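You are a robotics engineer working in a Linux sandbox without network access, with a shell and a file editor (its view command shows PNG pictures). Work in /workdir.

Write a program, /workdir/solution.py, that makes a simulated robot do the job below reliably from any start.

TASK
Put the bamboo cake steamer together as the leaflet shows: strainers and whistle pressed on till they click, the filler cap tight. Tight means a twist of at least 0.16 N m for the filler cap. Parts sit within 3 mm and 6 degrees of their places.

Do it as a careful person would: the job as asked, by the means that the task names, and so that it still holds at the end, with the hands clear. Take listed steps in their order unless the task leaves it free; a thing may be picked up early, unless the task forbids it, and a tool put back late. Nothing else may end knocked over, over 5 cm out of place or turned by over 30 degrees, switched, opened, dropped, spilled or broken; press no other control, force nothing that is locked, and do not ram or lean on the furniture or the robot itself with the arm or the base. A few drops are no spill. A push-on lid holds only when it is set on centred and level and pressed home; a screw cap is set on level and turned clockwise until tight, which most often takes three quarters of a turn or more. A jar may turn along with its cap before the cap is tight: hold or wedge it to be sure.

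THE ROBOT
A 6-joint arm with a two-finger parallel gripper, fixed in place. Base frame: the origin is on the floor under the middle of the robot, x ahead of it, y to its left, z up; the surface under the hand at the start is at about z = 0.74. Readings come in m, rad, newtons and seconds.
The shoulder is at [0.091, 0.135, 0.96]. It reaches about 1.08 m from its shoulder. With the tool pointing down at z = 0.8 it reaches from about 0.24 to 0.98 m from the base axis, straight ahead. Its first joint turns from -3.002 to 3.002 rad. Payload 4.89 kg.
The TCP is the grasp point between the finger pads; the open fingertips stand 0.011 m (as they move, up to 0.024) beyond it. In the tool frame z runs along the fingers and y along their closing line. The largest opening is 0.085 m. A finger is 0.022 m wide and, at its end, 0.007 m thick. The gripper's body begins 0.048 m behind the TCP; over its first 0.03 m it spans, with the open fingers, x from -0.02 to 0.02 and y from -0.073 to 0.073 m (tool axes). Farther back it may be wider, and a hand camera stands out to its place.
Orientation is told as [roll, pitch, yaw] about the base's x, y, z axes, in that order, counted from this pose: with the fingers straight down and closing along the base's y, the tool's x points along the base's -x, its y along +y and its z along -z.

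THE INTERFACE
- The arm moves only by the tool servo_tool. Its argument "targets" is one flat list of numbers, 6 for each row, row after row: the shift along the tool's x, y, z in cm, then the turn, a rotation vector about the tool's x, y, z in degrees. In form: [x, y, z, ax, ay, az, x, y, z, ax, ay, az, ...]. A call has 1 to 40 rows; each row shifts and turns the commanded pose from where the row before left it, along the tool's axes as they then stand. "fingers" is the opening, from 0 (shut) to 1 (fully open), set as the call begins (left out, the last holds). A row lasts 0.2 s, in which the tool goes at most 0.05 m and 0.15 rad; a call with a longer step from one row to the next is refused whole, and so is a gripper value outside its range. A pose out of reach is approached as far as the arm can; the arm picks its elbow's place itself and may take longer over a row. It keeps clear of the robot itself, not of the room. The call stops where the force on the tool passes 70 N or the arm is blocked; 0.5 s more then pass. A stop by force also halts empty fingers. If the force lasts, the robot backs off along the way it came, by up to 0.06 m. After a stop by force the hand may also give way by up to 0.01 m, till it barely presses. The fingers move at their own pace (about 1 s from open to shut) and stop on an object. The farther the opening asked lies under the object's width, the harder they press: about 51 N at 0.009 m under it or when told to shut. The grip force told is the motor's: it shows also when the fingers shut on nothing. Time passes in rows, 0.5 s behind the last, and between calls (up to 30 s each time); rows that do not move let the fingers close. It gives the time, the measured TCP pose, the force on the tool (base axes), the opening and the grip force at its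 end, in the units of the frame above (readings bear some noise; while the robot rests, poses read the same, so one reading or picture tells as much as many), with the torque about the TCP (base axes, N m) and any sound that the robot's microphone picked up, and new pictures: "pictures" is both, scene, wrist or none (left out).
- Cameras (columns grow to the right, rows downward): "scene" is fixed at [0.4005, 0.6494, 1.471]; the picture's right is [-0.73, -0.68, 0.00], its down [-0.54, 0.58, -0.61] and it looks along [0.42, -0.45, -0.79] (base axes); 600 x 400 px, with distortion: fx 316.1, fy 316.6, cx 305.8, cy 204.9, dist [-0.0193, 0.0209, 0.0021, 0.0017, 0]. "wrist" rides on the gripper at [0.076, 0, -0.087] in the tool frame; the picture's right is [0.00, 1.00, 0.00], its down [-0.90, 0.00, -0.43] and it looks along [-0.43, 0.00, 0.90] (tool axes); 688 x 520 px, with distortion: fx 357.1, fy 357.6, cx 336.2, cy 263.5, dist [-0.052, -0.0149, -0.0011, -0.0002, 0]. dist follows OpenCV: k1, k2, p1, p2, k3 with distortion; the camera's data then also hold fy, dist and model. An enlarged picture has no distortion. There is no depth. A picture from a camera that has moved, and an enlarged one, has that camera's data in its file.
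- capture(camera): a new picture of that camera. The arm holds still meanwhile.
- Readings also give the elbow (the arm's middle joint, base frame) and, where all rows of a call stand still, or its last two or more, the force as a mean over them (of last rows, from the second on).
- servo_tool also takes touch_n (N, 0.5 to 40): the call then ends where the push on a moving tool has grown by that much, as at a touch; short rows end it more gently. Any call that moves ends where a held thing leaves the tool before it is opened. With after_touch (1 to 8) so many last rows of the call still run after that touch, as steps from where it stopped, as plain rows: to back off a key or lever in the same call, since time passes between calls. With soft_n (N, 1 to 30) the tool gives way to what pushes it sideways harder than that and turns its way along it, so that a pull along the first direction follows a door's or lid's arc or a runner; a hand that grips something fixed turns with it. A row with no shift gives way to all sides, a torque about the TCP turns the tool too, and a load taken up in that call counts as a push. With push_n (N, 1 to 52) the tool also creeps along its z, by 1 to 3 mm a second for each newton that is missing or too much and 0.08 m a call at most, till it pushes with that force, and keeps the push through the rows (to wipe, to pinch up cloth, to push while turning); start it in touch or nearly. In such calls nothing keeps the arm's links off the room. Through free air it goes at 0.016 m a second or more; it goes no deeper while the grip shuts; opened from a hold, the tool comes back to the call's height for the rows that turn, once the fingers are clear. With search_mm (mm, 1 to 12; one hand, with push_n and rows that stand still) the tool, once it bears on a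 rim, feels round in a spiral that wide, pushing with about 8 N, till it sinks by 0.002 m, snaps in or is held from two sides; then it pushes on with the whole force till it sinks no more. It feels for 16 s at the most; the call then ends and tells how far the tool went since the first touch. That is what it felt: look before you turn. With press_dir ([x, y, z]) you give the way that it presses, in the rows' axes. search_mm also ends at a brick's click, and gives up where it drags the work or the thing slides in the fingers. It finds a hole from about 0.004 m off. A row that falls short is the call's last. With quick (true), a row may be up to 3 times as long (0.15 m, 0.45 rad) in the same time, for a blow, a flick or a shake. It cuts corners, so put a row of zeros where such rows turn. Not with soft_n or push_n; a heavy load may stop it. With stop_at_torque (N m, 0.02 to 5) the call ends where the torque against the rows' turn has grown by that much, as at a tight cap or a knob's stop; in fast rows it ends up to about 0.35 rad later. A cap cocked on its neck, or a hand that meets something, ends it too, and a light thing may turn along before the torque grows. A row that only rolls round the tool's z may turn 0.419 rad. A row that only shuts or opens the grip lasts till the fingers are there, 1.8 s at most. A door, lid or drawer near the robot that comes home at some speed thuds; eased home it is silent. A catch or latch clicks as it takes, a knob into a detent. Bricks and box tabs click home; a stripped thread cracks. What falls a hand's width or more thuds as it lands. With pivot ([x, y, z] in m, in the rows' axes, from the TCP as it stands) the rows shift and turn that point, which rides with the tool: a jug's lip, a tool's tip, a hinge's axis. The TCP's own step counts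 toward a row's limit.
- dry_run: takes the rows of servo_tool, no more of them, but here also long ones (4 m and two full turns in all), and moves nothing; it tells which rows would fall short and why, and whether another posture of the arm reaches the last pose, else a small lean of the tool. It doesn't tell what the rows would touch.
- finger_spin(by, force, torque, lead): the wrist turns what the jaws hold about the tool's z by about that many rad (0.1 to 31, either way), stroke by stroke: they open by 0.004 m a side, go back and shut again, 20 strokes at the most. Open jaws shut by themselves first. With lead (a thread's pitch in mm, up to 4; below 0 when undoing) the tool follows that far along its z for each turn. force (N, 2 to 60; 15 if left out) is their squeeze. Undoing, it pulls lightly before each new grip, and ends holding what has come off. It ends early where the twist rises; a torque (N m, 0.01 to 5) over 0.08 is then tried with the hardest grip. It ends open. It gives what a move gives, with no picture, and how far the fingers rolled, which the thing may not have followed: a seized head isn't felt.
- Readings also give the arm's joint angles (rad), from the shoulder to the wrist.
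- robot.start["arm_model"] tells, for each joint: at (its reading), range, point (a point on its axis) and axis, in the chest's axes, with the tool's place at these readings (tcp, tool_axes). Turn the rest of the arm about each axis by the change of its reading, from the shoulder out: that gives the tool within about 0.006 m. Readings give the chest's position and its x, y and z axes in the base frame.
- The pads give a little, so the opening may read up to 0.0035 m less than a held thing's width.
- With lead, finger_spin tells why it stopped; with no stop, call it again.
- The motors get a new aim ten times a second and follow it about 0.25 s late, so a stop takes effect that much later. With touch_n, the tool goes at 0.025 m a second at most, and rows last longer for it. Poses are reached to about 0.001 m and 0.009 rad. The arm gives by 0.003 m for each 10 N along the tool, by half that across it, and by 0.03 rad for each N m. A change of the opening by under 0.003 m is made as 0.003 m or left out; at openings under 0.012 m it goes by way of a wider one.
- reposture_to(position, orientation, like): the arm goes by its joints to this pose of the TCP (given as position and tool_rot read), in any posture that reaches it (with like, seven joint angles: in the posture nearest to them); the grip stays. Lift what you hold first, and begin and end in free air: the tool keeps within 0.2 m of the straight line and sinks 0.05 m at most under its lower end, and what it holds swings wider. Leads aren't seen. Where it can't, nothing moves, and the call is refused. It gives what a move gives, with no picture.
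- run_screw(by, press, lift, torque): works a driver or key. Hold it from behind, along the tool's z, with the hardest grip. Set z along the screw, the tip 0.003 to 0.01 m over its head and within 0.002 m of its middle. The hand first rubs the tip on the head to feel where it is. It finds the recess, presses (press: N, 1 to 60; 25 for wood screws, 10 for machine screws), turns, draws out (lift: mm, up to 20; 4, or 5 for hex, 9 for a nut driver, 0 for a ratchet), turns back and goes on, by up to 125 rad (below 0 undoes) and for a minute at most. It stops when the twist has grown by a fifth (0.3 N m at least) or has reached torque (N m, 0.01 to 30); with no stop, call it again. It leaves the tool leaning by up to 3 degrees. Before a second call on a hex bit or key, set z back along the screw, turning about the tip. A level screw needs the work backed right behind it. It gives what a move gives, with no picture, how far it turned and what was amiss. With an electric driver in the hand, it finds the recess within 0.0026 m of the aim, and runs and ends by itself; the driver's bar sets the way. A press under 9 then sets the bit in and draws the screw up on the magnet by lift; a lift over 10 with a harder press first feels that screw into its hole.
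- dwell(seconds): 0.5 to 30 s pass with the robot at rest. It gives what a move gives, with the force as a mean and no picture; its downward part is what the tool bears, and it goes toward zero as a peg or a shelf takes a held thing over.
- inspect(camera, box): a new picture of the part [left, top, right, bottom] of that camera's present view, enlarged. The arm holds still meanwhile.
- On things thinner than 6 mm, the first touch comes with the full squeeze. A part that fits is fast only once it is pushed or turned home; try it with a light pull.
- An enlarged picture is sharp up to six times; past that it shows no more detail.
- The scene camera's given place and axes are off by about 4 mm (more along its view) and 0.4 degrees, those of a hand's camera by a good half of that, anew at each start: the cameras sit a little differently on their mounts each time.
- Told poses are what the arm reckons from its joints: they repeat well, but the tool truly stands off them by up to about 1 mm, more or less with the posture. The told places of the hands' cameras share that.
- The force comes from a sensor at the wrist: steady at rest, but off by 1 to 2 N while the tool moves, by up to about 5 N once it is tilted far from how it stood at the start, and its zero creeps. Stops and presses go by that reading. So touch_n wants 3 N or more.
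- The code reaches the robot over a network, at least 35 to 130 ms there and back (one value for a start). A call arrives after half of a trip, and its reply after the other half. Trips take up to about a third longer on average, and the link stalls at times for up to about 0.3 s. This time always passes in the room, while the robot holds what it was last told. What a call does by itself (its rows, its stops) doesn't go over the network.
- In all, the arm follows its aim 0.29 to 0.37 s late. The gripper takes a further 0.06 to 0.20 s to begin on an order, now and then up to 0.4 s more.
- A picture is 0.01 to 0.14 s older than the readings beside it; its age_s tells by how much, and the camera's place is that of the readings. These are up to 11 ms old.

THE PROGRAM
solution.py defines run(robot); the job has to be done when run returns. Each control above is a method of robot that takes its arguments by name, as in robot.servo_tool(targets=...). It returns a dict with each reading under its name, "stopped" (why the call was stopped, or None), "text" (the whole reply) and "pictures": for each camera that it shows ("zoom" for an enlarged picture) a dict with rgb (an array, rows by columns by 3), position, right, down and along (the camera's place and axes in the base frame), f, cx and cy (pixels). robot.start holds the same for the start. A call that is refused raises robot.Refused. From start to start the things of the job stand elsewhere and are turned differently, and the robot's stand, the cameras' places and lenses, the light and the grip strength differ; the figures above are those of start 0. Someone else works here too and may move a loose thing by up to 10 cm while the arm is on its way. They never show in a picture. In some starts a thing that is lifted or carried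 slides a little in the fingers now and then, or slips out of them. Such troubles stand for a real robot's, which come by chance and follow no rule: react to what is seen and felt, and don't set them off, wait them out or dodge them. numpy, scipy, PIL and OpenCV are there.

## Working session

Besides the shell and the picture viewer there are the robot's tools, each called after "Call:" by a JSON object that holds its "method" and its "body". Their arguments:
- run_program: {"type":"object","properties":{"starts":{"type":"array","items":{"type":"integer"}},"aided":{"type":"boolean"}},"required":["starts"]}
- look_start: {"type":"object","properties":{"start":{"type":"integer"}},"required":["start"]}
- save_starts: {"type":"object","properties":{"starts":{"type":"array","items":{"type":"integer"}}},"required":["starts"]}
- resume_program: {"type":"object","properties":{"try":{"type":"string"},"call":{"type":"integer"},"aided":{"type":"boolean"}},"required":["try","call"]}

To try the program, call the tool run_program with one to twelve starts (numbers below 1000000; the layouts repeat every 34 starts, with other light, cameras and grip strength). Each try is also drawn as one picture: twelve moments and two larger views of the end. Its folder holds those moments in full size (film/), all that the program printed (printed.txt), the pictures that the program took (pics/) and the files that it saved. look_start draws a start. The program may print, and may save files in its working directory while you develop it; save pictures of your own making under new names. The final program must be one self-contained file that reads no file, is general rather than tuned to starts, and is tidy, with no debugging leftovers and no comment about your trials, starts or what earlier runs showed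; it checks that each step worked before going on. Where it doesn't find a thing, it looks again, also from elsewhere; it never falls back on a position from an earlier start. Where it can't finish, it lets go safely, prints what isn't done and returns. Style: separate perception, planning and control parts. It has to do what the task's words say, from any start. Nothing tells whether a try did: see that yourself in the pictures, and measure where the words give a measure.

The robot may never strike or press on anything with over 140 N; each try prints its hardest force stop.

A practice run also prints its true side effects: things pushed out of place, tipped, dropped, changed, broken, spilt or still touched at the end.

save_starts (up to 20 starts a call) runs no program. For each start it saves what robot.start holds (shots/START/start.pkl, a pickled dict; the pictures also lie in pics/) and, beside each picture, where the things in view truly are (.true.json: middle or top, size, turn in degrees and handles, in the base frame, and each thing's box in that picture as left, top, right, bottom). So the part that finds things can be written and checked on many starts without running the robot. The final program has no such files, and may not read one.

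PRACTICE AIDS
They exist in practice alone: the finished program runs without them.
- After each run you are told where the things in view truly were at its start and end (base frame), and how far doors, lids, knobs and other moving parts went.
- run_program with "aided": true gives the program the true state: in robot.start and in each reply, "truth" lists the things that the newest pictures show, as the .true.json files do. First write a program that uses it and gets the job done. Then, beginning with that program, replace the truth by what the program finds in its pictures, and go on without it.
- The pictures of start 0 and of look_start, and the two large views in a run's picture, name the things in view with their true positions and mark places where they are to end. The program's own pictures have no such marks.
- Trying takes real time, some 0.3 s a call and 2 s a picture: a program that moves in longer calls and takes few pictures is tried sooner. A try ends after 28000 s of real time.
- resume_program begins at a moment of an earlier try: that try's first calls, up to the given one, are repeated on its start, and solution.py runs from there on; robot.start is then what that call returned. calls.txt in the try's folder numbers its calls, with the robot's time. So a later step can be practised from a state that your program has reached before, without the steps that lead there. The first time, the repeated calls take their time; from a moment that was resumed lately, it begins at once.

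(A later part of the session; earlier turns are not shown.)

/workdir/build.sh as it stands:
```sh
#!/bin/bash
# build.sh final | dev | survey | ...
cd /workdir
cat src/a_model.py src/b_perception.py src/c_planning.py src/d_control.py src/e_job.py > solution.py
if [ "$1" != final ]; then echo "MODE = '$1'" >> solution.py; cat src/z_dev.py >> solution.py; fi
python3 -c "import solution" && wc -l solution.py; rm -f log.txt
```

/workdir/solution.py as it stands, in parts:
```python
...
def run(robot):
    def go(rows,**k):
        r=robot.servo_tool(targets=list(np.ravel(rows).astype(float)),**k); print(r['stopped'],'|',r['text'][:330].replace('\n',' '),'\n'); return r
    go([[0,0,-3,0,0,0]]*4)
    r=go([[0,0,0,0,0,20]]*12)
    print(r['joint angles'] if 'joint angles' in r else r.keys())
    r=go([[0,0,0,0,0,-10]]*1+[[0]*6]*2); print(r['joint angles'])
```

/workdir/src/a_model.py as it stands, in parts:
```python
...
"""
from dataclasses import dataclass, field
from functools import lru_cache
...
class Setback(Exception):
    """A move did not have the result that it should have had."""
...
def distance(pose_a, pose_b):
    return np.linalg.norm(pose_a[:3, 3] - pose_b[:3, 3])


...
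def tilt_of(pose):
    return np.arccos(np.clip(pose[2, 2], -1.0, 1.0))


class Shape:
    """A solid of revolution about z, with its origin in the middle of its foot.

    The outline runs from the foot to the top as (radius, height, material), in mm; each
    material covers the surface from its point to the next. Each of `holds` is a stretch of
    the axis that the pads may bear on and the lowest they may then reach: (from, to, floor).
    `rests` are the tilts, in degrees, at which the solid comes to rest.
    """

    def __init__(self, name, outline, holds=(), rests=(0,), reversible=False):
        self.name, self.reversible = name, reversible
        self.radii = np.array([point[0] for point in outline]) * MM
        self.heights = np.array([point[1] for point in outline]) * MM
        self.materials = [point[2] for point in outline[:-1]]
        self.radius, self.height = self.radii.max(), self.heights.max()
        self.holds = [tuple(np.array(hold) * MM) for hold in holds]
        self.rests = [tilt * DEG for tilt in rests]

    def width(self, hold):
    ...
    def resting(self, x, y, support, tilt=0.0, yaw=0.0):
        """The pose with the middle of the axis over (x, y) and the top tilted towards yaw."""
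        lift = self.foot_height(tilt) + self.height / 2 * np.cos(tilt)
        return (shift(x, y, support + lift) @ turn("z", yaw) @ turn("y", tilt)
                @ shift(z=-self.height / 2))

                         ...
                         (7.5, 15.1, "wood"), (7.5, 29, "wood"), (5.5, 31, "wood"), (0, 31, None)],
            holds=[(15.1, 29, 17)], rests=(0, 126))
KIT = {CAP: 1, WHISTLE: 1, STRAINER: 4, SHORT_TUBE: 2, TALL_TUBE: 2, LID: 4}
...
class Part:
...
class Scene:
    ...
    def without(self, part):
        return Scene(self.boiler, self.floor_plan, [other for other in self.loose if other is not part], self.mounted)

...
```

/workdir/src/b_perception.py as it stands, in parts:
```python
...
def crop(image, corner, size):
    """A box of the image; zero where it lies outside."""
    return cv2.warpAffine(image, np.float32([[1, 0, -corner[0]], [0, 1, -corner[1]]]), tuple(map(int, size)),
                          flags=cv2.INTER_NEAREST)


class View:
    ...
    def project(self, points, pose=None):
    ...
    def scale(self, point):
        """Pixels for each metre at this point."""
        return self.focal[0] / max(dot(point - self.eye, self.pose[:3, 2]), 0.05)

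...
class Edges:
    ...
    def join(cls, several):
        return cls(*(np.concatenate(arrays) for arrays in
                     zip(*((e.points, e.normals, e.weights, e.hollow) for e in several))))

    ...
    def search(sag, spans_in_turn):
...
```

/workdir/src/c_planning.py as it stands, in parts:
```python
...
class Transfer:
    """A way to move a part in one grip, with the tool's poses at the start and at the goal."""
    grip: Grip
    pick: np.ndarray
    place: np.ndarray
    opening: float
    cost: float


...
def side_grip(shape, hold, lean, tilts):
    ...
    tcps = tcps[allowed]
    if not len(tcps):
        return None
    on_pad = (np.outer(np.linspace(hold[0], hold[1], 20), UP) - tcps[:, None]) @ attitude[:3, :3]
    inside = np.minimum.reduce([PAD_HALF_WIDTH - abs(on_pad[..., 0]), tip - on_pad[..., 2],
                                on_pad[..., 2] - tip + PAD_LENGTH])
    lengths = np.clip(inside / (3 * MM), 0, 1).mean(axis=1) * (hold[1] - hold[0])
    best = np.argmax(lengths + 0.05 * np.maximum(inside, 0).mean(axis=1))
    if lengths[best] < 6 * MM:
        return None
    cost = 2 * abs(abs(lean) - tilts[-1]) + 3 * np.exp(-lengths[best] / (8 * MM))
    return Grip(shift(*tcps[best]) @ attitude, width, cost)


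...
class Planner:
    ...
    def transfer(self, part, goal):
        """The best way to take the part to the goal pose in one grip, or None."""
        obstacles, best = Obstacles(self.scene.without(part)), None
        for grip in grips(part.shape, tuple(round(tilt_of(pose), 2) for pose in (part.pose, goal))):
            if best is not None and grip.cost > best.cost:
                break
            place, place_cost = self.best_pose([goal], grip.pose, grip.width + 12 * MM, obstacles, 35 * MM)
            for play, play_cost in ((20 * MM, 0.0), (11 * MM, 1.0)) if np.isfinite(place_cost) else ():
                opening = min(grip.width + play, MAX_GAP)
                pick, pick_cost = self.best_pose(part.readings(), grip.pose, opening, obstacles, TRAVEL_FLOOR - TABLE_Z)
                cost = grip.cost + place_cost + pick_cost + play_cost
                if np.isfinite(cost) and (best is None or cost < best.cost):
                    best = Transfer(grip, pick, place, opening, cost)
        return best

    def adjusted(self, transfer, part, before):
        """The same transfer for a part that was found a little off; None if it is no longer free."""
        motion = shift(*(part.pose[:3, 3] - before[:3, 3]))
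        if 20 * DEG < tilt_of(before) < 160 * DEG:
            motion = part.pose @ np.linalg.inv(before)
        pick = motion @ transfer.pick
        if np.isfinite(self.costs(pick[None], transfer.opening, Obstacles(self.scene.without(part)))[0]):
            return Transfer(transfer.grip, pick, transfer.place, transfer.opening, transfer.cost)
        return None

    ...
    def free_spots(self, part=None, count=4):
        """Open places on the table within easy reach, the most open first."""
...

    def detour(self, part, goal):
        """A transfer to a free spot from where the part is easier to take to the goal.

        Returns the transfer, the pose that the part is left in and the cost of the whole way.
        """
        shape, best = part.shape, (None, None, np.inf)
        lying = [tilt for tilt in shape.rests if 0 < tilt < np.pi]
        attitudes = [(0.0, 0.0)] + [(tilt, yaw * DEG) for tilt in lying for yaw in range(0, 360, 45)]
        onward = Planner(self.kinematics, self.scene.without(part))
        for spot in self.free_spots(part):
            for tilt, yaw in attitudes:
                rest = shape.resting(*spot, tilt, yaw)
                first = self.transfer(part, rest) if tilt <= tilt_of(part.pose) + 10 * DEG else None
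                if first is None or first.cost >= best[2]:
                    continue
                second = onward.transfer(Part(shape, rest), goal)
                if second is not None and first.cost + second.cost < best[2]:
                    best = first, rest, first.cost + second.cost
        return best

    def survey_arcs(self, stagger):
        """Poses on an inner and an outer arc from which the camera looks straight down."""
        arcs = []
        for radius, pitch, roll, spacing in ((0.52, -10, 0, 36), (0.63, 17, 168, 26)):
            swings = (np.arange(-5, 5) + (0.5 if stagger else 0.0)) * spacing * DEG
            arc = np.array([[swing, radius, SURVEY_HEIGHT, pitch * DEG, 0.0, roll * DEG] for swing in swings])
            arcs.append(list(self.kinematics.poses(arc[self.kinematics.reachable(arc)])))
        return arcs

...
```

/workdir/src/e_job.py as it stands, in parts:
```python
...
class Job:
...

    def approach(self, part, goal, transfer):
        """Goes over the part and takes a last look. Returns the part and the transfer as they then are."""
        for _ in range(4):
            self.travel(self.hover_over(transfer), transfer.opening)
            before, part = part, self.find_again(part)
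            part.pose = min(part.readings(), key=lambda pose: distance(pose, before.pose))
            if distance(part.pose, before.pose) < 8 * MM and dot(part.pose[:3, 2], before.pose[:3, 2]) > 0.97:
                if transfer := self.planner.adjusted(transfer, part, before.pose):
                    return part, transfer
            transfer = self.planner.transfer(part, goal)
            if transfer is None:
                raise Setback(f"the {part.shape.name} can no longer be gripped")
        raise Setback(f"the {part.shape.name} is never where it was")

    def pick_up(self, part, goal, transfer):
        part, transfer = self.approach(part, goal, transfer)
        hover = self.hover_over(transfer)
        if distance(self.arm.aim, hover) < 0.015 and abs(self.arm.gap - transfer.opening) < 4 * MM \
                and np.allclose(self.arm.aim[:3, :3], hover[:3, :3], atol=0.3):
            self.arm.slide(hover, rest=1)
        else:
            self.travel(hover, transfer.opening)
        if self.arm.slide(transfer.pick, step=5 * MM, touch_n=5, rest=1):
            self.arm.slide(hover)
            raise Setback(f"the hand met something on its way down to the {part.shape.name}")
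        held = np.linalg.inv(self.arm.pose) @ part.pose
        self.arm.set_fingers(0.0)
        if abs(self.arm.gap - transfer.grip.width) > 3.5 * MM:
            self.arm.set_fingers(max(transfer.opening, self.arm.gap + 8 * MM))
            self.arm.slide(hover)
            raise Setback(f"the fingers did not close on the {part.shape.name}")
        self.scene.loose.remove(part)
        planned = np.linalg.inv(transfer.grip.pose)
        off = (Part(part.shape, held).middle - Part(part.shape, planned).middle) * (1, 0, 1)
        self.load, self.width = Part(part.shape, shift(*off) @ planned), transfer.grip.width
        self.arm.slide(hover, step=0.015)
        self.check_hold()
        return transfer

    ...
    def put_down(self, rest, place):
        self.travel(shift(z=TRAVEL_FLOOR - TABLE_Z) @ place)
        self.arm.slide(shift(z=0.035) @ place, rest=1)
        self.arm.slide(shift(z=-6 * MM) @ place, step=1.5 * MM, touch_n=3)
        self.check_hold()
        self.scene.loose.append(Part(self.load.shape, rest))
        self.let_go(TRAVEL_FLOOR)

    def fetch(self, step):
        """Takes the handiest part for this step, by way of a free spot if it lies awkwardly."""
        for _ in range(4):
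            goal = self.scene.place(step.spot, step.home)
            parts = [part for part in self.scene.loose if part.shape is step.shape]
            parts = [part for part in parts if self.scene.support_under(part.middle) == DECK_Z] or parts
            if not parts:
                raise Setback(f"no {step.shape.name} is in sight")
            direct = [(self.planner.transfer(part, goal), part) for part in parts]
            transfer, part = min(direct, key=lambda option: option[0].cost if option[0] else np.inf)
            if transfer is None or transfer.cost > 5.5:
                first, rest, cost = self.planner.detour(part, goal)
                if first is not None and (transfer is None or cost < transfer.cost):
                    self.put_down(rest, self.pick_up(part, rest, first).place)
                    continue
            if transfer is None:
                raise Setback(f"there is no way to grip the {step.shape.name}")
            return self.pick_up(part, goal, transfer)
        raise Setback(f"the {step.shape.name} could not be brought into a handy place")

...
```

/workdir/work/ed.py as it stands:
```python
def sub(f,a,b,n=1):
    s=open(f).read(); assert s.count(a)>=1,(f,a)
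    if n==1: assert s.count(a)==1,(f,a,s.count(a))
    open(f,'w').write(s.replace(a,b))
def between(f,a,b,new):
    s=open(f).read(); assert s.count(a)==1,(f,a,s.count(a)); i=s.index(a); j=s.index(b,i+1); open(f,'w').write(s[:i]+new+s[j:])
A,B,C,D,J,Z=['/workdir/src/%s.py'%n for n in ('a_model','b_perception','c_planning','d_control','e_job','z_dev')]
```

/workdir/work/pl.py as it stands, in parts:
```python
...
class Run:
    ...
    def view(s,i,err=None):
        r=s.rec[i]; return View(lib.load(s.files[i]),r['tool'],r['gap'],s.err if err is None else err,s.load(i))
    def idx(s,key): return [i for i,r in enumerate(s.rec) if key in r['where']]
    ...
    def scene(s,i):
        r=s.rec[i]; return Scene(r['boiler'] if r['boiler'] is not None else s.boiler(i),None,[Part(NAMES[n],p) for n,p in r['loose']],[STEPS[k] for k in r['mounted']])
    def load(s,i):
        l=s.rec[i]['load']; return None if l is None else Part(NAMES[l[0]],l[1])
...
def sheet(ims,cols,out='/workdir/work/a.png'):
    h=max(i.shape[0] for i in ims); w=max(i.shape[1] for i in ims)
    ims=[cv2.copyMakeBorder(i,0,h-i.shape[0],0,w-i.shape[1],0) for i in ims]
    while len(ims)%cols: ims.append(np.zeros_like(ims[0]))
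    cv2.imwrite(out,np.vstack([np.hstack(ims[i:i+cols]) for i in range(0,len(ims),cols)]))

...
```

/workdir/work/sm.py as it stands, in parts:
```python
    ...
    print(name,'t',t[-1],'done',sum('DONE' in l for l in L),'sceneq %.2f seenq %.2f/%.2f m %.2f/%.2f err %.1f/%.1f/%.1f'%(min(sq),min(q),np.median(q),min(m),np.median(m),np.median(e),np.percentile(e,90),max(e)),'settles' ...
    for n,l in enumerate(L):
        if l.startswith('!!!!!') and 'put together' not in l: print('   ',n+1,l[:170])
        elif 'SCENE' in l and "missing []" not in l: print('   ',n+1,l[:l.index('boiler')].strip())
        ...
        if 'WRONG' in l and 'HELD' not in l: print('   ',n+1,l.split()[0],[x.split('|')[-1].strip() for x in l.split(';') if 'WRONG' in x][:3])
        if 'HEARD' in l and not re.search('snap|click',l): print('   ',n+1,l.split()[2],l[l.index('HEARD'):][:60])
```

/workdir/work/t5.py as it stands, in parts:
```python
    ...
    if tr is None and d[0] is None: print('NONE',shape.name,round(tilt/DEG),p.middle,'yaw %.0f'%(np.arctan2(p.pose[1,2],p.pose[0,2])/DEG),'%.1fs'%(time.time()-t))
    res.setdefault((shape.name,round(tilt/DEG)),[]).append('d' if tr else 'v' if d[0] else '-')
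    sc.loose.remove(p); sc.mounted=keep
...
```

```bash
cd /workdir/work; python3 - <<'E'
from ed import *
sub(A,'''    `rests` are the tilts, in degrees, at which the solid comes to rest.
    """

    def __init__(self, name, outline, holds=(), rests=(0,), reversible=False):''','''    `rests` are the tilts, in degrees, at which the solid comes to rest; let go at one of the
    tilts in `rocks`, it rocks back onto its foot.
    """

    def __init__(self, name, outline, holds=(), rests=(0,), rocks=(), reversible=False):''')
sub(A,'''        self.rests = [tilt * DEG for tilt in rests]
''','''        self.rests, self.rocks = [tilt * DEG for tilt in rests], [tilt * DEG for tilt in rocks]
''')
sub(A,"holds=[(15.1, 29, 17)], rests=(0, 126))","holds=[(15.1, 29, 17), (7.8, 10.8, -10)], rests=(0, 126), rocks=(35, 55))")
sub(C,'''    if lengths[best] < 6 * MM:
        return None
''','''    if lengths[best] < (6 * MM if tilts[0] < 110 * DEG else 2.9 * MM):  # less will do to turn a part over
        return None
''')
between(C,"    def detour(","    def survey_arcs",'''    def detour(self, part, goal=None):
        """A transfer to a free spot; with a goal, to where the part is easiest to take to it.

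        Returns the transfer, the pose that the part is left in and the cost of the whole way.
        """
        shape, best = part.shape, (None, None, np.inf)
        onward = Planner(self.kinematics, self.scene.without(part))
        attitudes = [(tilt, yaw * DEG) for tilt in shape.rests + shape.rocks if tilt < tilt_of(part.pose) + 10 * DEG
                     for yaw in (range(0, 360, 45) if 0 < tilt < np.pi else [0])]
        for spot in self.free_spots(part):
            for tilt, yaw in attitudes:
                release = shape.resting(*spot, tilt, yaw)
                rest = release if tilt in shape.rests else shape.resting(*spot)
                first = self.transfer(part, release)
                if first is None or first.cost >= best[2]:
                    continue
                second = None if goal is None else onward.transfer(Part(shape, rest), goal)
                cost = first.cost + (second.cost if second else 15 + 3 * tilt_of(rest))
                if cost < best[2]:
                    best = first, rest, cost
        return best

''')
sub(J,'''                    self.put_down(rest, self.pick_up(part, rest, first).place)
                    continue
            if transfer is None:
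                raise Setback(f"there is no way to grip the {step.shape.name}")
            return self.pick_up(part, goal, transfer)
''','''                    self.put_down(rest, self.pick_up(part, first).place)
                    continue
            if transfer is not None:
                return self.pick_up(part, transfer)
            self.make_room(part)
''')
sub(J,'''    def fetch(self, step):
        """Takes the handiest part for this step, by way of a free spot if it lies awkwardly."""
        for _ in range(4):''','''    def make_room(self, part):
        """Moves a loose part that is close by to a free spot."""
        for other in sorted(self.scene.without(part).loose, key=lambda other: distance(other.pose, part.pose)):
            if distance(other.pose, part.pose) < 0.12:
                transfer, rest, _ = self.planner.detour(other)
                if transfer is not None:
                    return self.put_down(rest, self.pick_up(other, transfer).place)
        raise Setback(f"there is no way to grip the {part.shape.name}")

    def fetch(self, step):
        """Takes the handiest part for this step, by way of a free spot if it lies awkwardly."""
        for _ in range(5):''')
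sub(J,"def approach(self, part, goal, transfer):","def approach(self, part, transfer):")
sub(J,"transfer = self.planner.transfer(part, goal)\n            if transfer is None:\n                raise Setback(f\"the {part.shape.name} can no","transfer = self.planner.transfer(part, transfer.goal)\n            if transfer is None:\n                raise Setback(f\"the {part.shape.name} can no")
sub(J,'''    def pick_up(self, part, goal, transfer):
        part, transfer = self.approach(part, goal, transfer)''','''    def pick_up(self, part, transfer):
        part, transfer = self.approach(part, transfer)''')
sub(C,'''    """A way to move a part in one grip, with the tool's poses at the start and at the goal."""
    grip: Grip
''','''    """A way to move a part to a goal in one grip, with the tool's poses at the start and at the end."""
    goal: np.ndarray
    grip: Grip
''')
sub(C,"Transfer(grip, pick, place, opening, cost)","Transfer(goal, grip, pick, place, opening, cost)")
sub(C,"return Transfer(transfer.grip, pick, transfer.place, transfer.opening, transfer.cost)","return replace(transfer, pick=pick)")
sub(A,"import dataclass, field","import dataclass, field, replace")
E
sed -i 's/^t=time.time(); tr=pl.transfer(part,goal).*$//' t5.py; sed -i "s/res.setdefault((shape.name,round(tilt\/DEG)),\[\]).append('d' if tr else 'v' if d\[0\] else '-')/res.setdefault((shape.name,round(tilt\/DEG)),[]).append('d' if tr else ('v' if d[2]<15 else 'w') if d[0] else '-')\n    if shape is LID and d[0] and n<40: print(k.coordinates(d[0].pick)[3:]\/DEG,k.coordinates(d[0].place)[3:]\/DEG,tilt_of(d[0].goal)\/DEG,d[0].pick[2,3],d[0].place[2,3],d[2],time.time()-t)/" t5.py; time python3 t5.py 120
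```

```text
NONE brass strainer 180 [0.8389 0.7282 0.7515] yaw 138 0.8s
[ 17.049   32.1988 -60.0791] [-34.9893  -0.925   -1.3213] 54.99999999999999 0.767770221698437 0.7670732300717743 5.223216562575939 3.782668113708496
NONE brass strainer 90 [0.6576 0.3087 0.822 ] yaw -81 3.5s
NONE tube lid 126 [0.549  0.3393 0.7552] yaw 131 6.9s
[ 7.1859 55.6935 98.6782] [14.9885  0.5946 -2.2197] 54.99999999999999 0.7650145721920797 0.768957959795034 4.059811334527553 2.894791841506958
NONE tube lid 126 [0.8351 0.5655 0.7552] yaw -98 5.1s
[-19.8094 -18.5438 -54.9496] [44.9622  2.0811 -2.0825] 54.99999999999999 0.768869658425106 0.7659260771990722 6.697848846604677 3.1764912605285645
NONE tube lid 126 [0.7646 0.3767 0.7552] yaw 65 7.0s
NONE brass strainer 90 [0.8352 0.4252 0.756 ] yaw -99 3.3s
NONE tube lid 126 [0.8026 0.7255 0.7552] yaw 165 4.9s
NONE tube lid 126 [0.8149 0.705  0.7552] yaw 17 4.6s
NONE brass strainer 90 [0.5579 0.4005 0.756 ] yaw 47 4.0s
NONE tube lid 126 [0.5865 0.3962 0.8212] yaw -135 7.9s
NONE tube lid 126 [0.6376 0.4324 0.8212] yaw 137 8.4s
('filler cap', 90) vdvdvdddddd
('steam whistle', 97) vdvvvvvvvddvvvvdvddd
('brass strainer', 180) -vvvvvv
('short bamboo tube', 90) vdddddddddddddvddddd
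('tall bamboo tube', 90) ddddddvvvvddvdddvdvd
('tube lid', 126) v-v-v-wwvvwv-w-wvv--
('filler cap', 180) wvwvvvvvv
('brass strainer', 90) -ddddvvvv-d-v
real	4m58.782s
user	5m0.115s
sys	0m0.240s
```

```bash
cd /workdir; python3 - <<'E'
s=open('work/sm.py').read()
i=s.index("    sq=f("); j=s.index("    for n,l in enumerate")
s=s[:i]+'''    e=f('SEEN',r' e([\\d.]+)') or [0]
    t=[x for l in L for x in re.findall(r'^\\d+ t(\\d+)',l)]
    print(name,'t',t[-1],'done',sum('DONE' in l for l in L),'err %.1f/%.1f'%(np.median(e),np.percentile(e,90)),'searches',sum('search_mm' in l for l in L),'NOLEAFLET' if any('NOLEAF' in l for l in L) else '')
'''+s[j:]
s=s.replace("if l.startswith('!!!!!') and 'put together' not in l: print('   ',n+1,l[:170])","if l.startswith('!!!!!') and not re.search('put together|calls \\\\d',l) and not ('slipped' in l and any('DROP' in x for x in L[n-6:n])): print('   ',n+1,l[6:150])")
s=s.replace("if 'HEARD' in l and not re.search('snap|click',l)","if 'HEARD' in l and not re.search('snap|click',l) and not any('DROP' in x for x in L[n-4:n])")
open('work/sm.py','w').write(s)
E
./build.sh drop
```

```text
1935 solution.py
```

Call:
{"method": "run_program", "body": {"starts": [26,27,28,29,30,31,32,33], "aided": true}}

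```text
start 26: the program ran to its end; ended at 2530 s after 1105 calls; force stops 0; side effects: none; picture: runs/014_start26/film.png
truly, at the start (base frame, m): putu boiler middle [0.658, -0.256, 0.779], turned -88.0 degrees; short bamboo tube middle [0.412, -0.131, 0.768], turned 45.0 degrees; tube lid middle [0.396, -0.235, 0.755], turned 144.0 degrees; short bamboo tube middle [0.565, -0.495, 0.768], turned 112.0 degrees; tube lid middle [0.525, -0.403, 0.755], turned -168.0 degrees; tall bamboo tube middle [0.676, 0.008, 0.78], turned -63.0 degrees; tube lid middle [0.798, -0.274, 0.755], turned -5.0 degrees; tall bamboo tube middle [0.695, -0.623, 0.78], turned -19.0 degrees; tube lid middle [0.569, -0.013, 0.755], turned 29.0 degrees; brass strainer middle [0.811, -0.171, 0.75], turned 116.0 degrees; brass strainer middle [0.583, -0.602, 0.75], turned 73.0 degrees; brass strainer middle [0.531, -0.187, 0.75], turned 178.0 degrees; brass strainer middle [0.442, -0.407, 0.75], turned 6.0 degrees; filler cap middle [0.527, -0.136, 0.749], turned -169.0 degrees; steam whistle middle [0.733, -0.486, 0.751], turned 33.0 degrees
truly, at the end (base frame, m): putu boiler middle [0.658, -0.254, 0.779], turned -88.0 degrees; short bamboo tube middle [0.621, -0.22, 0.834], turned 138.0 degrees; tube lid middle [0.621, -0.221, 0.869], turned 94.0 degrees; short bamboo tube middle [0.618, -0.15, 0.834], turned 117.0 degrees; tube lid middle [0.617, -0.15, 0.869], turned 112.0 degrees; tall bamboo tube middle [0.626, -0.36, 0.846], turned -24.0 degrees; tube lid middle [0.646, -0.257, 0.82], turned 21.0 degrees; tall bamboo tube middle [0.624, -0.291, 0.846], turned -48.0 degrees; tube lid middle [0.293, -0.006, 0.754], turned -90.0 degrees; brass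 strainer middle [0.624, -0.29, 0.817], turned 74.0 degrees; brass strainer middle [0.627, -0.36, 0.817], turned 112.0 degrees; filler cap middle [0.7, -0.182, 0.816], turned 155.0 degrees; steam whistle middle [0.705, -0.322, 0.829], turned -33.0 degrees
filler cap: the filler cap has slipped out of the fingers
steam whistle: the steam whistle has slipped out of the fingers
brass strainer 4: the brass strainer has slipped out of the fingers
brass strainer 4: the brass strainer can no longer be gripped
brass strainer 4: the brass strainer has slipped out of the fingers
short bamboo tube 2: the short bamboo tube has slipped out of the fingers
tall bamboo tube 4: the tall bamboo tube has slipped out of the fingers
tube lid 3: the tube lid has slipped out of the fingers
tube lid 3: the tube lid has slipped out of the fingers
tube lid 3: no tube lid is in sight
tube lid 3: there is no way to grip the tube lid
tube lid 3: there is no way to grip the tube lid
tube lid 3: there is no way to grip the tube lid
tube lid 3: there is no way to grip the tube lid
Not done: tube lid 3, tube lid 4
calls 1105 pics 238 real 2332 cpu 449

start 27: the program ran to its end; ended at 1924 s after 874 calls; force stops 0; side effects: putu strainer0 on the floor; picture: runs/014_start27/film.png
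truly, at the start (base frame, m): putu boiler middle [0.726, 0.359, 0.779], turned 82.0 degrees; short bamboo tube middle [0.506, 0.221, 0.768], turned -178.0 degrees; tube lid middle [0.461, 0.624, 0.755], turned 64.0 degrees; short bamboo tube middle [0.442, 0.16, 0.768], turned -169.0 degrees; tube lid middle [0.467, 0.358, 0.755], turned 84.0 degrees; tall bamboo tube middle [0.746, 0.621, 0.78], turned -89.0 degrees; tube lid middle [0.557, 0.401, 0.755], turned -99.0 degrees; tall bamboo tube middle [0.577, 0.326, 0.78], turned 144.0 degrees; tube lid middle [0.684, 0.151, 0.755], turned -58.0 degrees; brass strainer middle [0.71, 0.703, 0.75], turned 145.0 degrees; brass strainer middle [0.574, 0.06, 0.75], turned 146.0 degrees; brass strainer middle [0.593, 0.517, 0.75], turned -167.0 degrees; brass strainer middle [0.874, 0.116, 0.75], turned 90.0 degrees; filler cap middle [0.487, 0.528, 0.749], turned 98.0 degrees; steam whistle middle [0.632, 0.036, 0.751], turned -178.0 degrees
truly, at the end (base frame, m): putu boiler middle [0.725, 0.359, 0.779], turned 82.0 degrees; short bamboo tube middle [0.506, 0.221, 0.768], turned -178.0 degrees; tube lid middle [0.461, 0.624, 0.755], turned 64.0 degrees; short bamboo tube middle [0.442, 0.16, 0.768], turned -169.0 degrees; tube lid middle [0.467, 0.358, 0.755], turned 84.0 degrees; tall bamboo tube middle [0.746, 0.621, 0.78], turned -89.0 degrees; tube lid middle [0.557, 0.401, 0.755], turned -99.0 degrees; tall bamboo tube middle [0.577, 0.326, 0.78], turned 144.0 degrees; tube lid middle [0.684, 0.151, 0.755], turned -58.0 degrees; brass strainer middle [0.765, 0.389, 0.817], turned -106.0 degrees; brass strainer middle [0.746, 0.25, 0.817], turned 46.0 degrees; brass strainer middle [0.755, 0.32, 0.817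], turned -160.0 degrees; filler cap middle [0.671, 0.296, 0.816], turned 98.0 degrees; steam whistle middle [0.69, 0.435, 0.829], turned 140.0 degrees
filler cap: the filler cap has slipped out of the fingers
steam whistle: the steam whistle has slipped out of the fingers
steam whistle: the steam whistle has slipped out of the fingers
steam whistle: the steam whistle has slipped out of the fingers
brass strainer 1: the fingers did not close on the brass strainer
brass strainer 2: the brass strainer has slipped out of the fingers
brass strainer 2: the brass strainer has slipped out of the fingers
brass strainer 3: the brass strainer has slipped out of the fingers
brass strainer 4: the brass strainer has slipped out of the fingers
brass strainer 4: the brass strainer has slipped out of the fingers
brass strainer 4: no brass strainer is in sight
brass strainer 4: no brass strainer is in sight
brass strainer 4: no brass strainer is in sight
brass strainer 4: no brass strainer is in sight
brass strainer 4: no brass strainer is in sight
Not done: brass strainer 4, short bamboo tube 1, short bamboo tube 2, tall bamboo tube 3, tall bamboo tube 4, tube lid 1, tube lid 2, tube lid 3, tube lid 4
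calls 874 pics 218 real 1752 cpu 368

start 28: the program ran to its end; ended at 1970 s after 854 calls; force stops 0; side effects: none; picture: runs/014_start28/film.png
truly, at the start (base frame, m): putu boiler middle [0.713, 0.29, 0.779], turned -90.0 degrees; short bamboo tube middle [0.798, 0.527, 0.768], turned 69.0 degrees; tube lid middle [0.636, 0.49, 0.755], turned 21.0 degrees; short bamboo tube middle [0.821, -0.077, 0.768], turned 173.0 degrees; tube lid middle [0.842, 0.422, 0.755], turned 19.0 degrees; tall bamboo tube middle [0.476, 0.548, 0.78], turned -81.0 degrees; tube lid middle [0.563, 0.262, 0.755], turned 15.0 degrees; tall bamboo tube middle [0.683, -0.075, 0.78], turned -3.0 degrees; tube lid middle [0.567, 0.132, 0.755], turned -85.0 degrees; brass strainer middle [0.729, 0.531, 0.75], turned -23.0 degrees; brass strainer middle [0.742, -0.047, 0.75], turned -68.0 degrees; brass strainer middle [0.456, 0.344, 0.75], turned -104.0 degrees; brass strainer middle [0.495, 0.093, 0.75], turned -176.0 degrees; filler cap middle [0.741, 0.659, 0.749], turned -61.0 degrees; steam whistle middle [0.726, 0.047, 0.751], turned -146.0 degrees
truly, at the end (base frame, m): putu boiler middle [0.714, 0.29, 0.779], turned -90.0 degrees; short bamboo tube middle [0.68, 0.325, 0.834], turned -105.0 degrees; tube lid middle [0.68, 0.255, 0.893], turned 43.0 degrees; short bamboo tube middle [0.68, 0.395, 0.834], turned 82.0 degrees; tube lid middle [0.68, 0.325, 0.869], turned 0.0 degrees; tall bamboo tube middle [0.678, 0.185, 0.846], turned 45.0 degrees; tube lid middle [0.678, 0.185, 0.893], turned -56.0 degrees; tall bamboo tube middle [0.679, 0.255, 0.846], turned 109.0 degrees; tube lid middle [0.68, 0.396, 0.869], turned -33.0 degrees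; filler cap middle [0.759, 0.359, 0.816], turned 54.0 degrees; steam whistle middle [0.758, 0.219, 0.829], turned -137.0 degrees; steamer leaflet middle [1.003, 0.286, 0.873], turned -85.0 degrees
filler cap: the filler cap has slipped out of the fingers
brass strainer 1: the brass strainer has slipped out of the fingers
brass strainer 3: the brass strainer has slipped out of the fingers
short bamboo tube 2: the short bamboo tube has slipped out of the fingers
tall bamboo tube 4: the tall bamboo tube has slipped out of the fingers
tube lid 2: the tube lid has slipped out of the fingers
tube lid 4: the tube lid has slipped out of the fingers
tube lid 4: there is no way to grip the tube lid
The steamer is put together.
calls 854 pics 158 real 1719 cpu 219

start 29: the program ran to its end; ended at 1406 s after 508 calls; force stops 0; side effects: none; picture: runs/014_start29/film.png
truly, at the start (base frame, m): putu boiler middle [0.658, 0.494, 0.779], turned -91.0 degrees; short bamboo tube middle [0.573, 0.812, 0.768], turned -66.0 degrees; tube lid middle [0.452, 0.49, 0.755], turned 58.0 degrees; short bamboo tube middle [0.345, 0.344, 0.768], turned -58.0 degrees; tube lid middle [0.485, 0.199, 0.755], turned -91.0 degrees; tall bamboo tube middle [0.4, 0.64, 0.78], turned -137.0 degrees; tube lid middle [0.517, 0.601, 0.755], turned 174.0 degrees; tall bamboo tube middle [0.792, 0.42, 0.78], turned -109.0 degrees; tube lid middle [0.707, 0.269, 0.755], turned -159.0 degrees; brass strainer middle [0.51, 0.707, 0.75], turned -126.0 degrees; brass strainer middle [0.778, 0.296, 0.75], turned -86.0 degrees; brass strainer middle [0.582, 0.737, 0.75], turned -5.0 degrees; brass strainer middle [0.532, 0.417, 0.75], turned -102.0 degrees; steam whistle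 middle [0.485, 0.333, 0.751], turned -85.0 degrees
truly, at the end (base frame, m): putu boiler middle [0.658, 0.494, 0.779], turned -91.0 degrees; short bamboo tube middle [0.573, 0.812, 0.768], turned -66.0 degrees; tube lid middle [0.452, 0.49, 0.755], turned 58.0 degrees; short bamboo tube middle [0.345, 0.344, 0.768], turned -58.0 degrees; tube lid middle [0.485, 0.199, 0.755], turned -91.0 degrees; tall bamboo tube middle [0.4, 0.64, 0.78], turned -137.0 degrees; tube lid middle [0.517, 0.601, 0.755], turned 174.0 degrees; tall bamboo tube middle [0.78, 0.138, 0.78], turned -110.0 degrees; tube lid middle [0.707, 0.269, 0.755], turned -159.0 degrees; brass strainer middle [0.51, 0.707, 0.75], turned -126.0 degrees; brass strainer middle [0.778, 0.296, 0.75], turned -86.0 degrees; brass strainer middle [0.582, 0.737, 0.75], turned -5.0 degrees; brass strainer middle [0.532, 0.417, 0.75], turned -102.0 degrees; filler cap middle [0.6, 0.026, 0.75], turned -93.0 degrees; steam whistle middle [0.485, 0.333, 0.751], turned -85.0 degrees
filler cap: the filler cap has slipped out of the fingers
filler cap: the filler cap does not slide on
filler cap: the filler cap does not slide on
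filler cap: the filler cap does not slide on
filler cap: the filler cap does not slide on
filler cap: the filler cap does not slide on
filler cap: the filler cap does not slide on
Not done: filler cap, steam whistle, brass strainer 1, brass strainer 2, brass strainer 3, brass strainer 4, short bamboo tube 1, short bamboo tube 2, tall bamboo tube 3, tall bamboo tube 4, tube lid 1, tube lid 2, tube lid 3, tube lid 4
calls 508 pics 95 real 1511 cpu 156

start 30: the program ran to its end; ended at 2048 s after 915 calls; force stops 0; side effects: none; picture: runs/014_start30/film.png
truly, at the start (base frame, m): putu boiler middle [0.712, 0.309, 0.779], turned -90.0 degrees; short bamboo tube middle [0.846, 0.414, 0.768], turned -133.0 degrees; tube lid middle [0.614, 0.113, 0.755], turned 29.0 degrees; short bamboo tube middle [0.783, 0.074, 0.768], turned 13.0 degrees; tube lid middle [0.696, 0.024, 0.755], turned 36.0 degrees; tall bamboo tube middle [0.738, 0.604, 0.78], turned -87.0 degrees; tube lid middle [0.503, 0.297, 0.755], turned -167.0 degrees; tall bamboo tube middle [0.542, 0.189, 0.78], turned -179.0 degrees; tube lid middle [0.572, 0.323, 0.755], turned 28.0 degrees; brass strainer middle [0.53, 0.635, 0.75], turned 107.0 degrees; brass strainer middle [0.835, -0.041, 0.75], turned -117.0 degrees; brass strainer middle [0.576, 0.531, 0.75], turned 79.0 degrees; brass strainer middle [0.628, 0.047, 0.75], turned -96.0 degrees; filler cap middle [0.808, 0.607, 0.749], turned -109.0 degrees; steam whistle middle [0.769, -0.104, 0.751], turned 5.0 degrees
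truly, at the end (base frame, m): putu boiler middle [0.712, 0.309, 0.779], turned -90.0 degrees; short bamboo tube middle [0.677, 0.344, 0.834], turned -173.0 degrees; tube lid middle [0.677, 0.273, 0.893], turned 179.0 degrees; short bamboo tube middle [0.677, 0.414, 0.834], turned -31.0 degrees; tube lid middle [0.677, 0.414, 0.869], turned 132.0 degrees; tall bamboo tube middle [0.677, 0.204, 0.846], turned -15.0 degrees; tube lid middle [0.677, 0.203, 0.893], turned -154.0 degrees; tall bamboo tube middle [0.677, 0.273, 0.846], turned -96.0 degrees; tube lid middle [0.677, 0.344, 0.869], turned -26.0 degrees; filler cap middle [0.757, 0.379, 0.816], turned 10.0 degrees; steam whistle middle [0.757, 0.239, 0.829], turned -125.0 degrees; steamer leaflet middle [0.993, 0.258, 0.873], turned -91.0 degrees
filler cap: the filler cap has slipped out of the fingers
steam whistle: the steam whistle has slipped out of the fingers
brass strainer 1: the brass strainer has slipped out of the fingers
brass strainer 1: the brass strainer has slipped out of the fingers
brass strainer 4: the brass strainer is never where it was
short bamboo tube 2: the short bamboo tube has slipped out of the fingers
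tall bamboo tube 3: the tall bamboo tube has slipped out of the fingers
tube lid 2: the tube lid has slipped out of the fingers
tube lid 4: the tube lid has slipped out of the fingers
The steamer is put together.
calls 915 pics 177 real 1853 cpu 240

start 31: the program ran to its end; ended at 1341 s after 490 calls; force stops 0; side effects: none; picture: runs/014_start31/film.png
truly, at the start (base frame, m): putu boiler middle [0.565, -0.433, 0.779], turned -135.0 degrees; short bamboo tube middle [0.852, -0.311, 0.768], turned 163.0 degrees; tube lid middle [0.319, -0.488, 0.755], turned 120.0 degrees; short bamboo tube middle [0.642, -0.55, 0.768], turned -28.0 degrees; tube lid middle [0.447, -0.29, 0.755], turned -136.0 degrees; tall bamboo tube middle [0.703, -0.237, 0.78], turned 6.0 degrees; tube lid middle [0.465, -0.209, 0.755], turned 88.0 degrees; tall bamboo tube middle [0.263, -0.564, 0.78], turned -175.0 degrees; tube lid middle [0.31, -0.347, 0.755], turned -91.0 degrees; brass strainer middle [0.749, -0.435, 0.75], turned 166.0 degrees; brass strainer middle [0.418, -0.348, 0.75], turned 39.0 degrees; brass strainer middle [0.766, -0.265, 0.75], turned -31.0 degrees; brass strainer middle [0.316, -0.608, 0.75], turned 154.0 degrees; filler cap middle [0.787, -0.125, 0.749], turned -161.0 degrees; steam whistle middle [0.39, -0.655, 0.751], turned 34.0 degrees
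truly, at the end (base frame, m): putu boiler middle [0.565, -0.433, 0.779], turned -135.0 degrees; short bamboo tube middle [0.852, -0.311, 0.768], turned 163.0 degrees; tube lid middle [0.319, -0.488, 0.755], turned 120.0 degrees; short bamboo tube middle [0.642, -0.55, 0.768], turned -28.0 degrees; tube lid middle [0.447, -0.29, 0.755], turned -136.0 degrees; tall bamboo tube middle [0.7, -0.234, 0.78], turned 18.0 degrees; tube lid middle [0.465, -0.209, 0.755], turned 88.0 degrees; tall bamboo tube middle [0.263, -0.564, 0.78], turned -175.0 degrees; tube lid middle [0.31, -0.347, 0.755], turned -91.0 degrees; brass strainer middle [0.749, -0.435, 0.75], turned 166.0 degrees; brass strainer middle [0.418, -0.348, 0.75], turned 39.0 degrees; brass strainer middle [0.767, -0.267, 0.75], turned -32.0 degrees; brass strainer middle [0.316, -0.608, 0.75], turned 154.0 degrees; filler cap middle [0.739, 0.0, 0.75], turned 30.0 degrees; steam whistle middle [0.39, -0.655, 0.751], turned 34.0 degrees
filler cap: the filler cap has slipped out of the fingers
filler cap: the filler cap does not slide on
filler cap: the filler cap does not slide on
filler cap: the filler cap does not slide on
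filler cap: the filler cap does not slide on
filler cap: the filler cap does not slide on
filler cap: the filler cap does not slide on
Not done: filler cap, steam whistle, brass strainer 1, brass strainer 2, brass strainer 3, brass strainer 4, short bamboo tube 1, short bamboo tube 2, tall bamboo tube 3, tall bamboo tube 4, tube lid 1, tube lid 2, tube lid 3, tube lid 4
calls 490 pics 100 real 1336 cpu 123

start 32: the program ran to its end; ended at 1379 s after 487 calls; force stops 0; side effects: none; picture: runs/014_start32/film.png
truly, at the start (base frame, m): putu boiler middle [0.663, 0.49, 0.779], turned -90.0 degrees; short bamboo tube middle [0.772, 0.734, 0.768], turned 156.0 degrees; tube lid middle [0.444, 0.277, 0.755], turned 26.0 degrees; short bamboo tube middle [0.8, 0.418, 0.768], turned 86.0 degrees; tube lid middle [0.52, 0.54, 0.755], turned 22.0 degrees; tall bamboo tube middle [0.466, 0.725, 0.78], turned -88.0 degrees; tube lid middle [0.534, 0.667, 0.755], turned -117.0 degrees; tall bamboo tube middle [0.586, 0.292, 0.78], turned -115.0 degrees; tube lid middle [0.433, 0.532, 0.755], turned -81.0 degrees; brass strainer middle [0.67, 0.734, 0.75], turned -20.0 degrees; brass strainer middle [0.521, 0.399, 0.75], turned 81.0 degrees; brass strainer middle [0.456, 0.657, 0.75], turned -105.0 degrees; brass strainer middle [0.557, 0.162, 0.75], turned 78.0 degrees; filler cap middle [0.569, 0.768, 0.749], turned 56.0 degrees; steam whistle middle [0.791, 0.549, 0.751], turned 103.0 degrees
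truly, at the end (base frame, m): putu boiler middle [0.663, 0.49, 0.779], turned -90.0 degrees; short bamboo tube middle [0.772, 0.734, 0.768], turned 156.0 degrees; tube lid middle [0.444, 0.277, 0.755], turned 26.0 degrees; short bamboo tube middle [0.8, 0.418, 0.768], turned 86.0 degrees; tube lid middle [0.52, 0.54, 0.755], turned 22.0 degrees; tall bamboo tube middle [0.466, 0.725, 0.78], turned -88.0 degrees; tube lid middle [0.534, 0.667, 0.755], turned -117.0 degrees; tall bamboo tube middle [0.586, 0.292, 0.78], turned -115.0 degrees; tube lid middle [0.433, 0.532, 0.755], turned -81.0 degrees; brass strainer middle [0.669, 0.734, 0.75], turned -21.0 degrees; brass strainer middle [0.521, 0.399, 0.75], turned 81.0 degrees; brass strainer middle [0.456, 0.657, 0.75], turned -105.0 degrees; brass strainer middle [0.557, 0.162, 0.75], turned 78.0 degrees; filler cap middle [0.658, 0.0, 0.75], turned 90.0 degrees; steam whistle middle [0.791, 0.549, 0.751], turned 103.0 degrees
filler cap: the filler cap has slipped out of the fingers
filler cap: the filler cap does not slide on
filler cap: the filler cap does not slide on
filler cap: the filler cap does not slide on
filler cap: the filler cap does not slide on
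filler cap: the filler cap does not slide on
filler cap: the filler cap does not slide on
Not done: filler cap, steam whistle, brass strainer 1, brass strainer 2, brass strainer 3, brass strainer 4, short bamboo tube 1, short bamboo tube 2, tall bamboo tube 3, tall bamboo tube 4, tube lid 1, tube lid 2, tube lid 3, tube lid 4
calls 487 pics 93 real 1449 cpu 142

start 33: the program ran to its end; ended at 309 s after 141 calls; force stops 0; side effects: putu filler is still touched; picture: runs/014_start33/film.png
truly, at the start (base frame, m): putu boiler middle [0.729, 0.335, 0.779], turned 83.0 degrees; short bamboo tube middle [0.595, 0.56, 0.768], turned -139.0 degrees; tube lid middle [0.389, 0.334, 0.755], turned -126.0 degrees; short bamboo tube middle [0.65, -0.015, 0.768], turned -156.0 degrees; tube lid middle [0.487, 0.489, 0.755], turned 171.0 degrees; tall bamboo tube middle [0.504, 0.713, 0.78], turned 53.0 degrees; tube lid middle [0.713, 0.669, 0.755], turned -79.0 degrees; tall bamboo tube middle [0.575, 0.202, 0.78], turned 54.0 degrees; tube lid middle [0.569, 0.074, 0.755], turned -9.0 degrees; brass strainer middle [0.407, 0.422, 0.75], turned 168.0 degrees; brass strainer middle [0.718, 0.121, 0.75], turned -114.0 degrees; brass strainer middle [0.642, 0.703, 0.75], turned -131.0 degrees; brass strainer middle [0.5, 0.002, 0.75], turned -10.0 degrees; filler cap middle [0.622, 0.633, 0.749], turned -46.0 degrees; steam whistle middle [0.788, 0.078, 0.751], turned -168.0 degrees
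truly, at the end (base frame, m): putu boiler middle [0.729, 0.335, 0.779], turned 83.0 degrees; short bamboo tube middle [0.595, 0.56, 0.768], turned -139.0 degrees; tube lid middle [0.389, 0.334, 0.755], turned -126.0 degrees; short bamboo tube middle [0.65, -0.015, 0.768], turned -156.0 degrees; tube lid middle [0.487, 0.489, 0.755], turned 171.0 degrees; tall bamboo tube middle [0.504, 0.713, 0.78], turned 53.0 degrees; tube lid middle [0.713, 0.669, 0.755], turned -79.0 degrees; tall bamboo tube middle [0.575, 0.202, 0.78], turned 54.0 degrees; tube lid middle [0.569, 0.074, 0.755], turned -9.0 degrees; brass strainer middle [0.407, 0.422, 0.75], turned 168.0 degrees; brass strainer middle [0.718, 0.121, 0.75], turned -114.0 degrees; brass strainer middle [0.642, 0.703, 0.75], turned -131.0 degrees; brass strainer middle [0.5, 0.002, 0.75], turned -10.0 degrees; filler cap middle [0.73, 0.285, 0.898], turned -71.0 degrees; steam whistle middle [0.788, 0.078, 0.751], turned -168.0 degrees; steamer leaflet middle [0.956, 0.294, 0.873], turned -94.0 degrees
filler cap: the filler cap has slipped out of the fingers
filler cap: the filler cap can no longer be gripped
filler cap: the filler cap cannot be set down as it is held
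filler cap: there is no place to set the filler cap down
filler cap: there is no place to set the filler cap down
filler cap: there is no place to set the filler cap down
filler cap: there is no place to set the filler cap down
While clearing the hand: there is no place to set the filler cap down
Not done: filler cap, steam whistle, brass strainer 1, brass strainer 2, brass strainer 3, brass strainer 4, short bamboo tube 1, short bamboo tube 2, tall bamboo tube 3, tall bamboo tube 4, tube lid 1, tube lid 2, tube lid 3, tube lid 4
calls 141 pics 37 real 355 cpu 75
```

```bash
cd /workdir; python3 work/sm.py 014_start29 014_start31 014_start32 014_start33 | cut -c1-200 | grep -v 'does not slide' | head -50; cd runs; v(){ sed -n "$2p" $1/log.txt | grep -v settle | cut -c1-170 | sed 's/  */ /g; s/ M \[[^]]*\]//'; echo ---; }; grep -n 'SEEN\|HELD' 014_start33/log.txt | cut -c1-200
```

```text
014_start29 t 1406 done 0 err 1.8/2.2 searches 18 
    60 DROP filler cap [0.7456 0.6322 0.8945] 
    93 SCENE ['filler cap [0.766 0.485] t0 e3.1 WRONG(filler cap t180)']
    103 SEEN ['filler cap [0.764 0.485] t0 e2.2 WRONG(filler cap t180)']
    120 SEEN ['SEEN filler cap [0.763 0.484] t0 e1.2 WRONG(filler cap t180)']
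    127 HELD filler cap [0.76  0.548] t0 e3.0 WRONG(filler cap t180) match 0.64 SLID [-0.3  0.  -2.7] 0.7
    192 SCENE ['filler cap [ 0.656 -0.025] t0 e1.4 WRONG(filler cap t180)']
    203 SEEN ['SEEN filler cap [ 0.659 -0.026] t0 e1.6 WRONG(filler cap t180)']
    273 SCENE ['filler cap [0.542 0.024] t0 e1.8 WRONG(filler cap t180)']
    284 SEEN ['SEEN filler cap [0.543 0.024] t0 e2.0 WRONG(filler cap t180)']
    350 SCENE ['filler cap [0.597 0.021] t0 e0.8 WRONG(filler cap t180)']
    361 SEEN ['SEEN filler cap [0.599 0.021] t0 e2.4 WRONG(filler cap t180)']
    434 SCENE ['filler cap [0.6   0.022] t0 e1.6 WRONG(filler cap t180)']
    445 SEEN ['SEEN filler cap [0.601 0.022] t0 e1.9 WRONG(filler cap t180)']
    524 SCENE ['filler cap [0.6   0.021] t0 e0.8 WRONG(filler cap t180)']
    535 SEEN ['SEEN filler cap [0.602 0.02 ] t0 e2.1 WRONG(filler cap t180)']
    583 Not done: filler cap, steam whistle, brass strainer 1, brass strainer 2, brass strainer 3, brass strainer 4, short bamboo tube 1, short bamboo t
014_start31 t 1341 done 0 err 0.6/0.9 searches 18 
    57 DROP filler cap [ 0.7654 -0.2592  0.9057] 
    101 SCENE ['filler cap [ 0.734 -0.173] t0 e0.9 WRONG(filler cap t180)']
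    112 SEEN ['SEEN filler cap [ 0.734 -0.173] t0 e1.2 WRONG(filler cap t180)']
    179 SCENE ['filler cap [0.74 0.  ] t0 e0.8 WRONG(filler cap t180)']
    190 SEEN ['SEEN filler cap [0.739 0.   ] t0 e0.6 WRONG(filler cap t180)']
    258 SCENE ['filler cap [0.741 0.   ] t0 e1.3 WRONG(filler cap t180)']
    269 SEEN ['SEEN filler cap [0.74 0.  ] t0 e0.8 WRONG(filler cap t180)']
    343 SCENE ['filler cap [ 0.74 -0.  ] t0 e0.7 WRONG(filler cap t180)']
    356 SEEN ['SEEN filler cap [ 0.74 -0.  ] t0 e0.5 WRONG(filler cap t180)']
    422 SCENE ['filler cap [ 0.741 -0.001] t0 e0.8 WRONG(filler cap t180)']
    431 SEEN ['SEEN filler cap [ 0.74  -0.001] t0 e0.6 WRONG(filler cap t180)']
    508 SCENE ['filler cap [ 0.74 -0.  ] t0 e0.9 WRONG(filler cap t180)']
    517 SEEN ['SEEN filler cap [0.739 0.   ] t0 e0.5 WRONG(filler cap t180)']
    563 Not done: filler cap, steam whistle, brass strainer 1, brass strainer 2, brass strainer 3, brass strainer 4, short bamboo tube 1, short bamboo t
014_start32 t 1379 done 0 err 1.8/2.0 searches 18 
    64 DROP filler cap [0.6843 0.6481 0.9084] 
    98 SCENE ['filler cap [0.754 0.668] t0 e2.4 WRONG(filler cap t180)']
    113 SEEN ['filler cap [0.752 0.667] t0 e0.6 WRONG(filler cap t180)']
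    187 SCENE ['filler cap [0.66 0.  ] t0 e0.7 WRONG(filler cap t180)']
    194 SEEN ['SEEN filler cap [ 0.662 -0.   ] t0 e2.0 WRONG(filler cap t180)']
    262 SCENE ['filler cap [0.677 0.02 ] t0 e1.2 WRONG(filler cap t180)']
    276 SEEN ['SEEN filler cap [0.68  0.021] t0 e1.8 WRONG(filler cap t180)']
    341 SCENE ['filler cap [0.638 0.   ] t0 e0.8 WRONG(filler cap t180)']
    352 SEEN ['SEEN filler cap [0.64 0.  ] t0 e1.8 WRONG(filler cap t180)']
    420 SCENE ['filler cap [ 0.638 -0.   ] t0 e0.8 WRONG(filler cap t180)']
    431 SEEN ['SEEN filler cap [ 0.64 -0.  ] t0 e1.8 WRONG(filler cap t180)']
    499 SCENE ['filler cap [ 0.638 -0.002] t0 e0.6 WRONG(filler cap t180)']
    512 SEEN ['SEEN filler cap [ 0.64  -0.002] t0 e1.9 WRONG(filler cap t180)']
    560 Not done: filler cap, steam whistle, brass strainer 1, brass strainer 2, brass strainer 3, brass strainer 4, short bamboo tube 1, short bamboo t
014_start33 t 309 done 0 err 1.5/5.3 searches 0 NOLEAFLET
    57 DROP filler cap [0.7146 0.4057 0.9111] over deck
    97 SCENE ['filler cap [0.764 0.417] t0 e5.8 WRONG(filler cap t158)']
50:   SEEN short bamboo tube [0.595 0.56 ] t0 e0.5; filler cap [0.622 0.632] t0 e0.8; brass strainer [0.642 0.702] t0 e1.5
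106:   SEEN filler cap [0.76  0.418] t180 e4.9 WRONG(filler cap t158)
150:   SEEN filler cap [0.764 0.421] t0 e5.6 WRONG(filler cap t158)
157:   HELD filler cap [0.732 0.286] t6 e2.6 WRONG(filler cap t159) match 0.55 SLID [ 1.2  0.  -3.7] 6.0
```

```bash
cd /workdir/work; grep -h -A1 'PIC.*find_again' ../runs/014_start{29,31,32}/log.txt | grep PIC | awk '{print $3}' | head -30 | tr '\n' ' '; cat > cr.py <<'E'
# cr.py name run:pic,pic ...  crops round the true place of the named part
from pl import *
ims=[]; name=sys.argv[1]
for a in sys.argv[2:]:
    d,I=a.split(':'); R=Run(d)
    for i in map(int,I.split(',')):
        v=R.view(i); T=[t for t in R.rec[i]['truth'] if name in t['name']]
        if not T: continue
        t=max(T,key=lambda t:(t['tilt']>10,-np.linalg.norm(np.array(t['centre'])-v.tool[:3,3]))); c=v.project(np.array(t['centre'])); w=int(v.scale(np.array(t['centre']))*0.04)
        raw=lib.load(R.files[i])['rgb'][:,:,::-1]
        im=cv2.resize(crop(raw,c-w,(2*w,2*w)),(200,200),interpolation=cv2.INTER_CUBIC); cv2.putText(im,'%s:%d t%d'%(d[-2:],i,t['tilt']),(2,12),0,0.45,(0,255,255),1); ims.append(im)
sheet(ims,min(len(ims),6))
E
python3 - <<'E'
from pl import *
import subprocess
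a=[]
for d in ('014_start29','014_start31','014_start32','014_start33'):
    R=Run(d); f=R.idx('find_again'); s=R.idx('slide_on')
    a.append(d+':'+','.join(map(str,([f[0]]+f[1:4]+s[:2]))))
print(a); subprocess.run(['python3','cr.py','cap']+a)
E
```

```text
14 24 25 26 39 52 65 78 91 15 26 40 54 68 82 96 14 24 37 50 63 76 89 ['014_start29:14,24,25,26,27,28', '014_start31:15,26,40,54,27,28', '014_start32:14,24,37,50,25,26', '014_start33:14,25,35,36']
```

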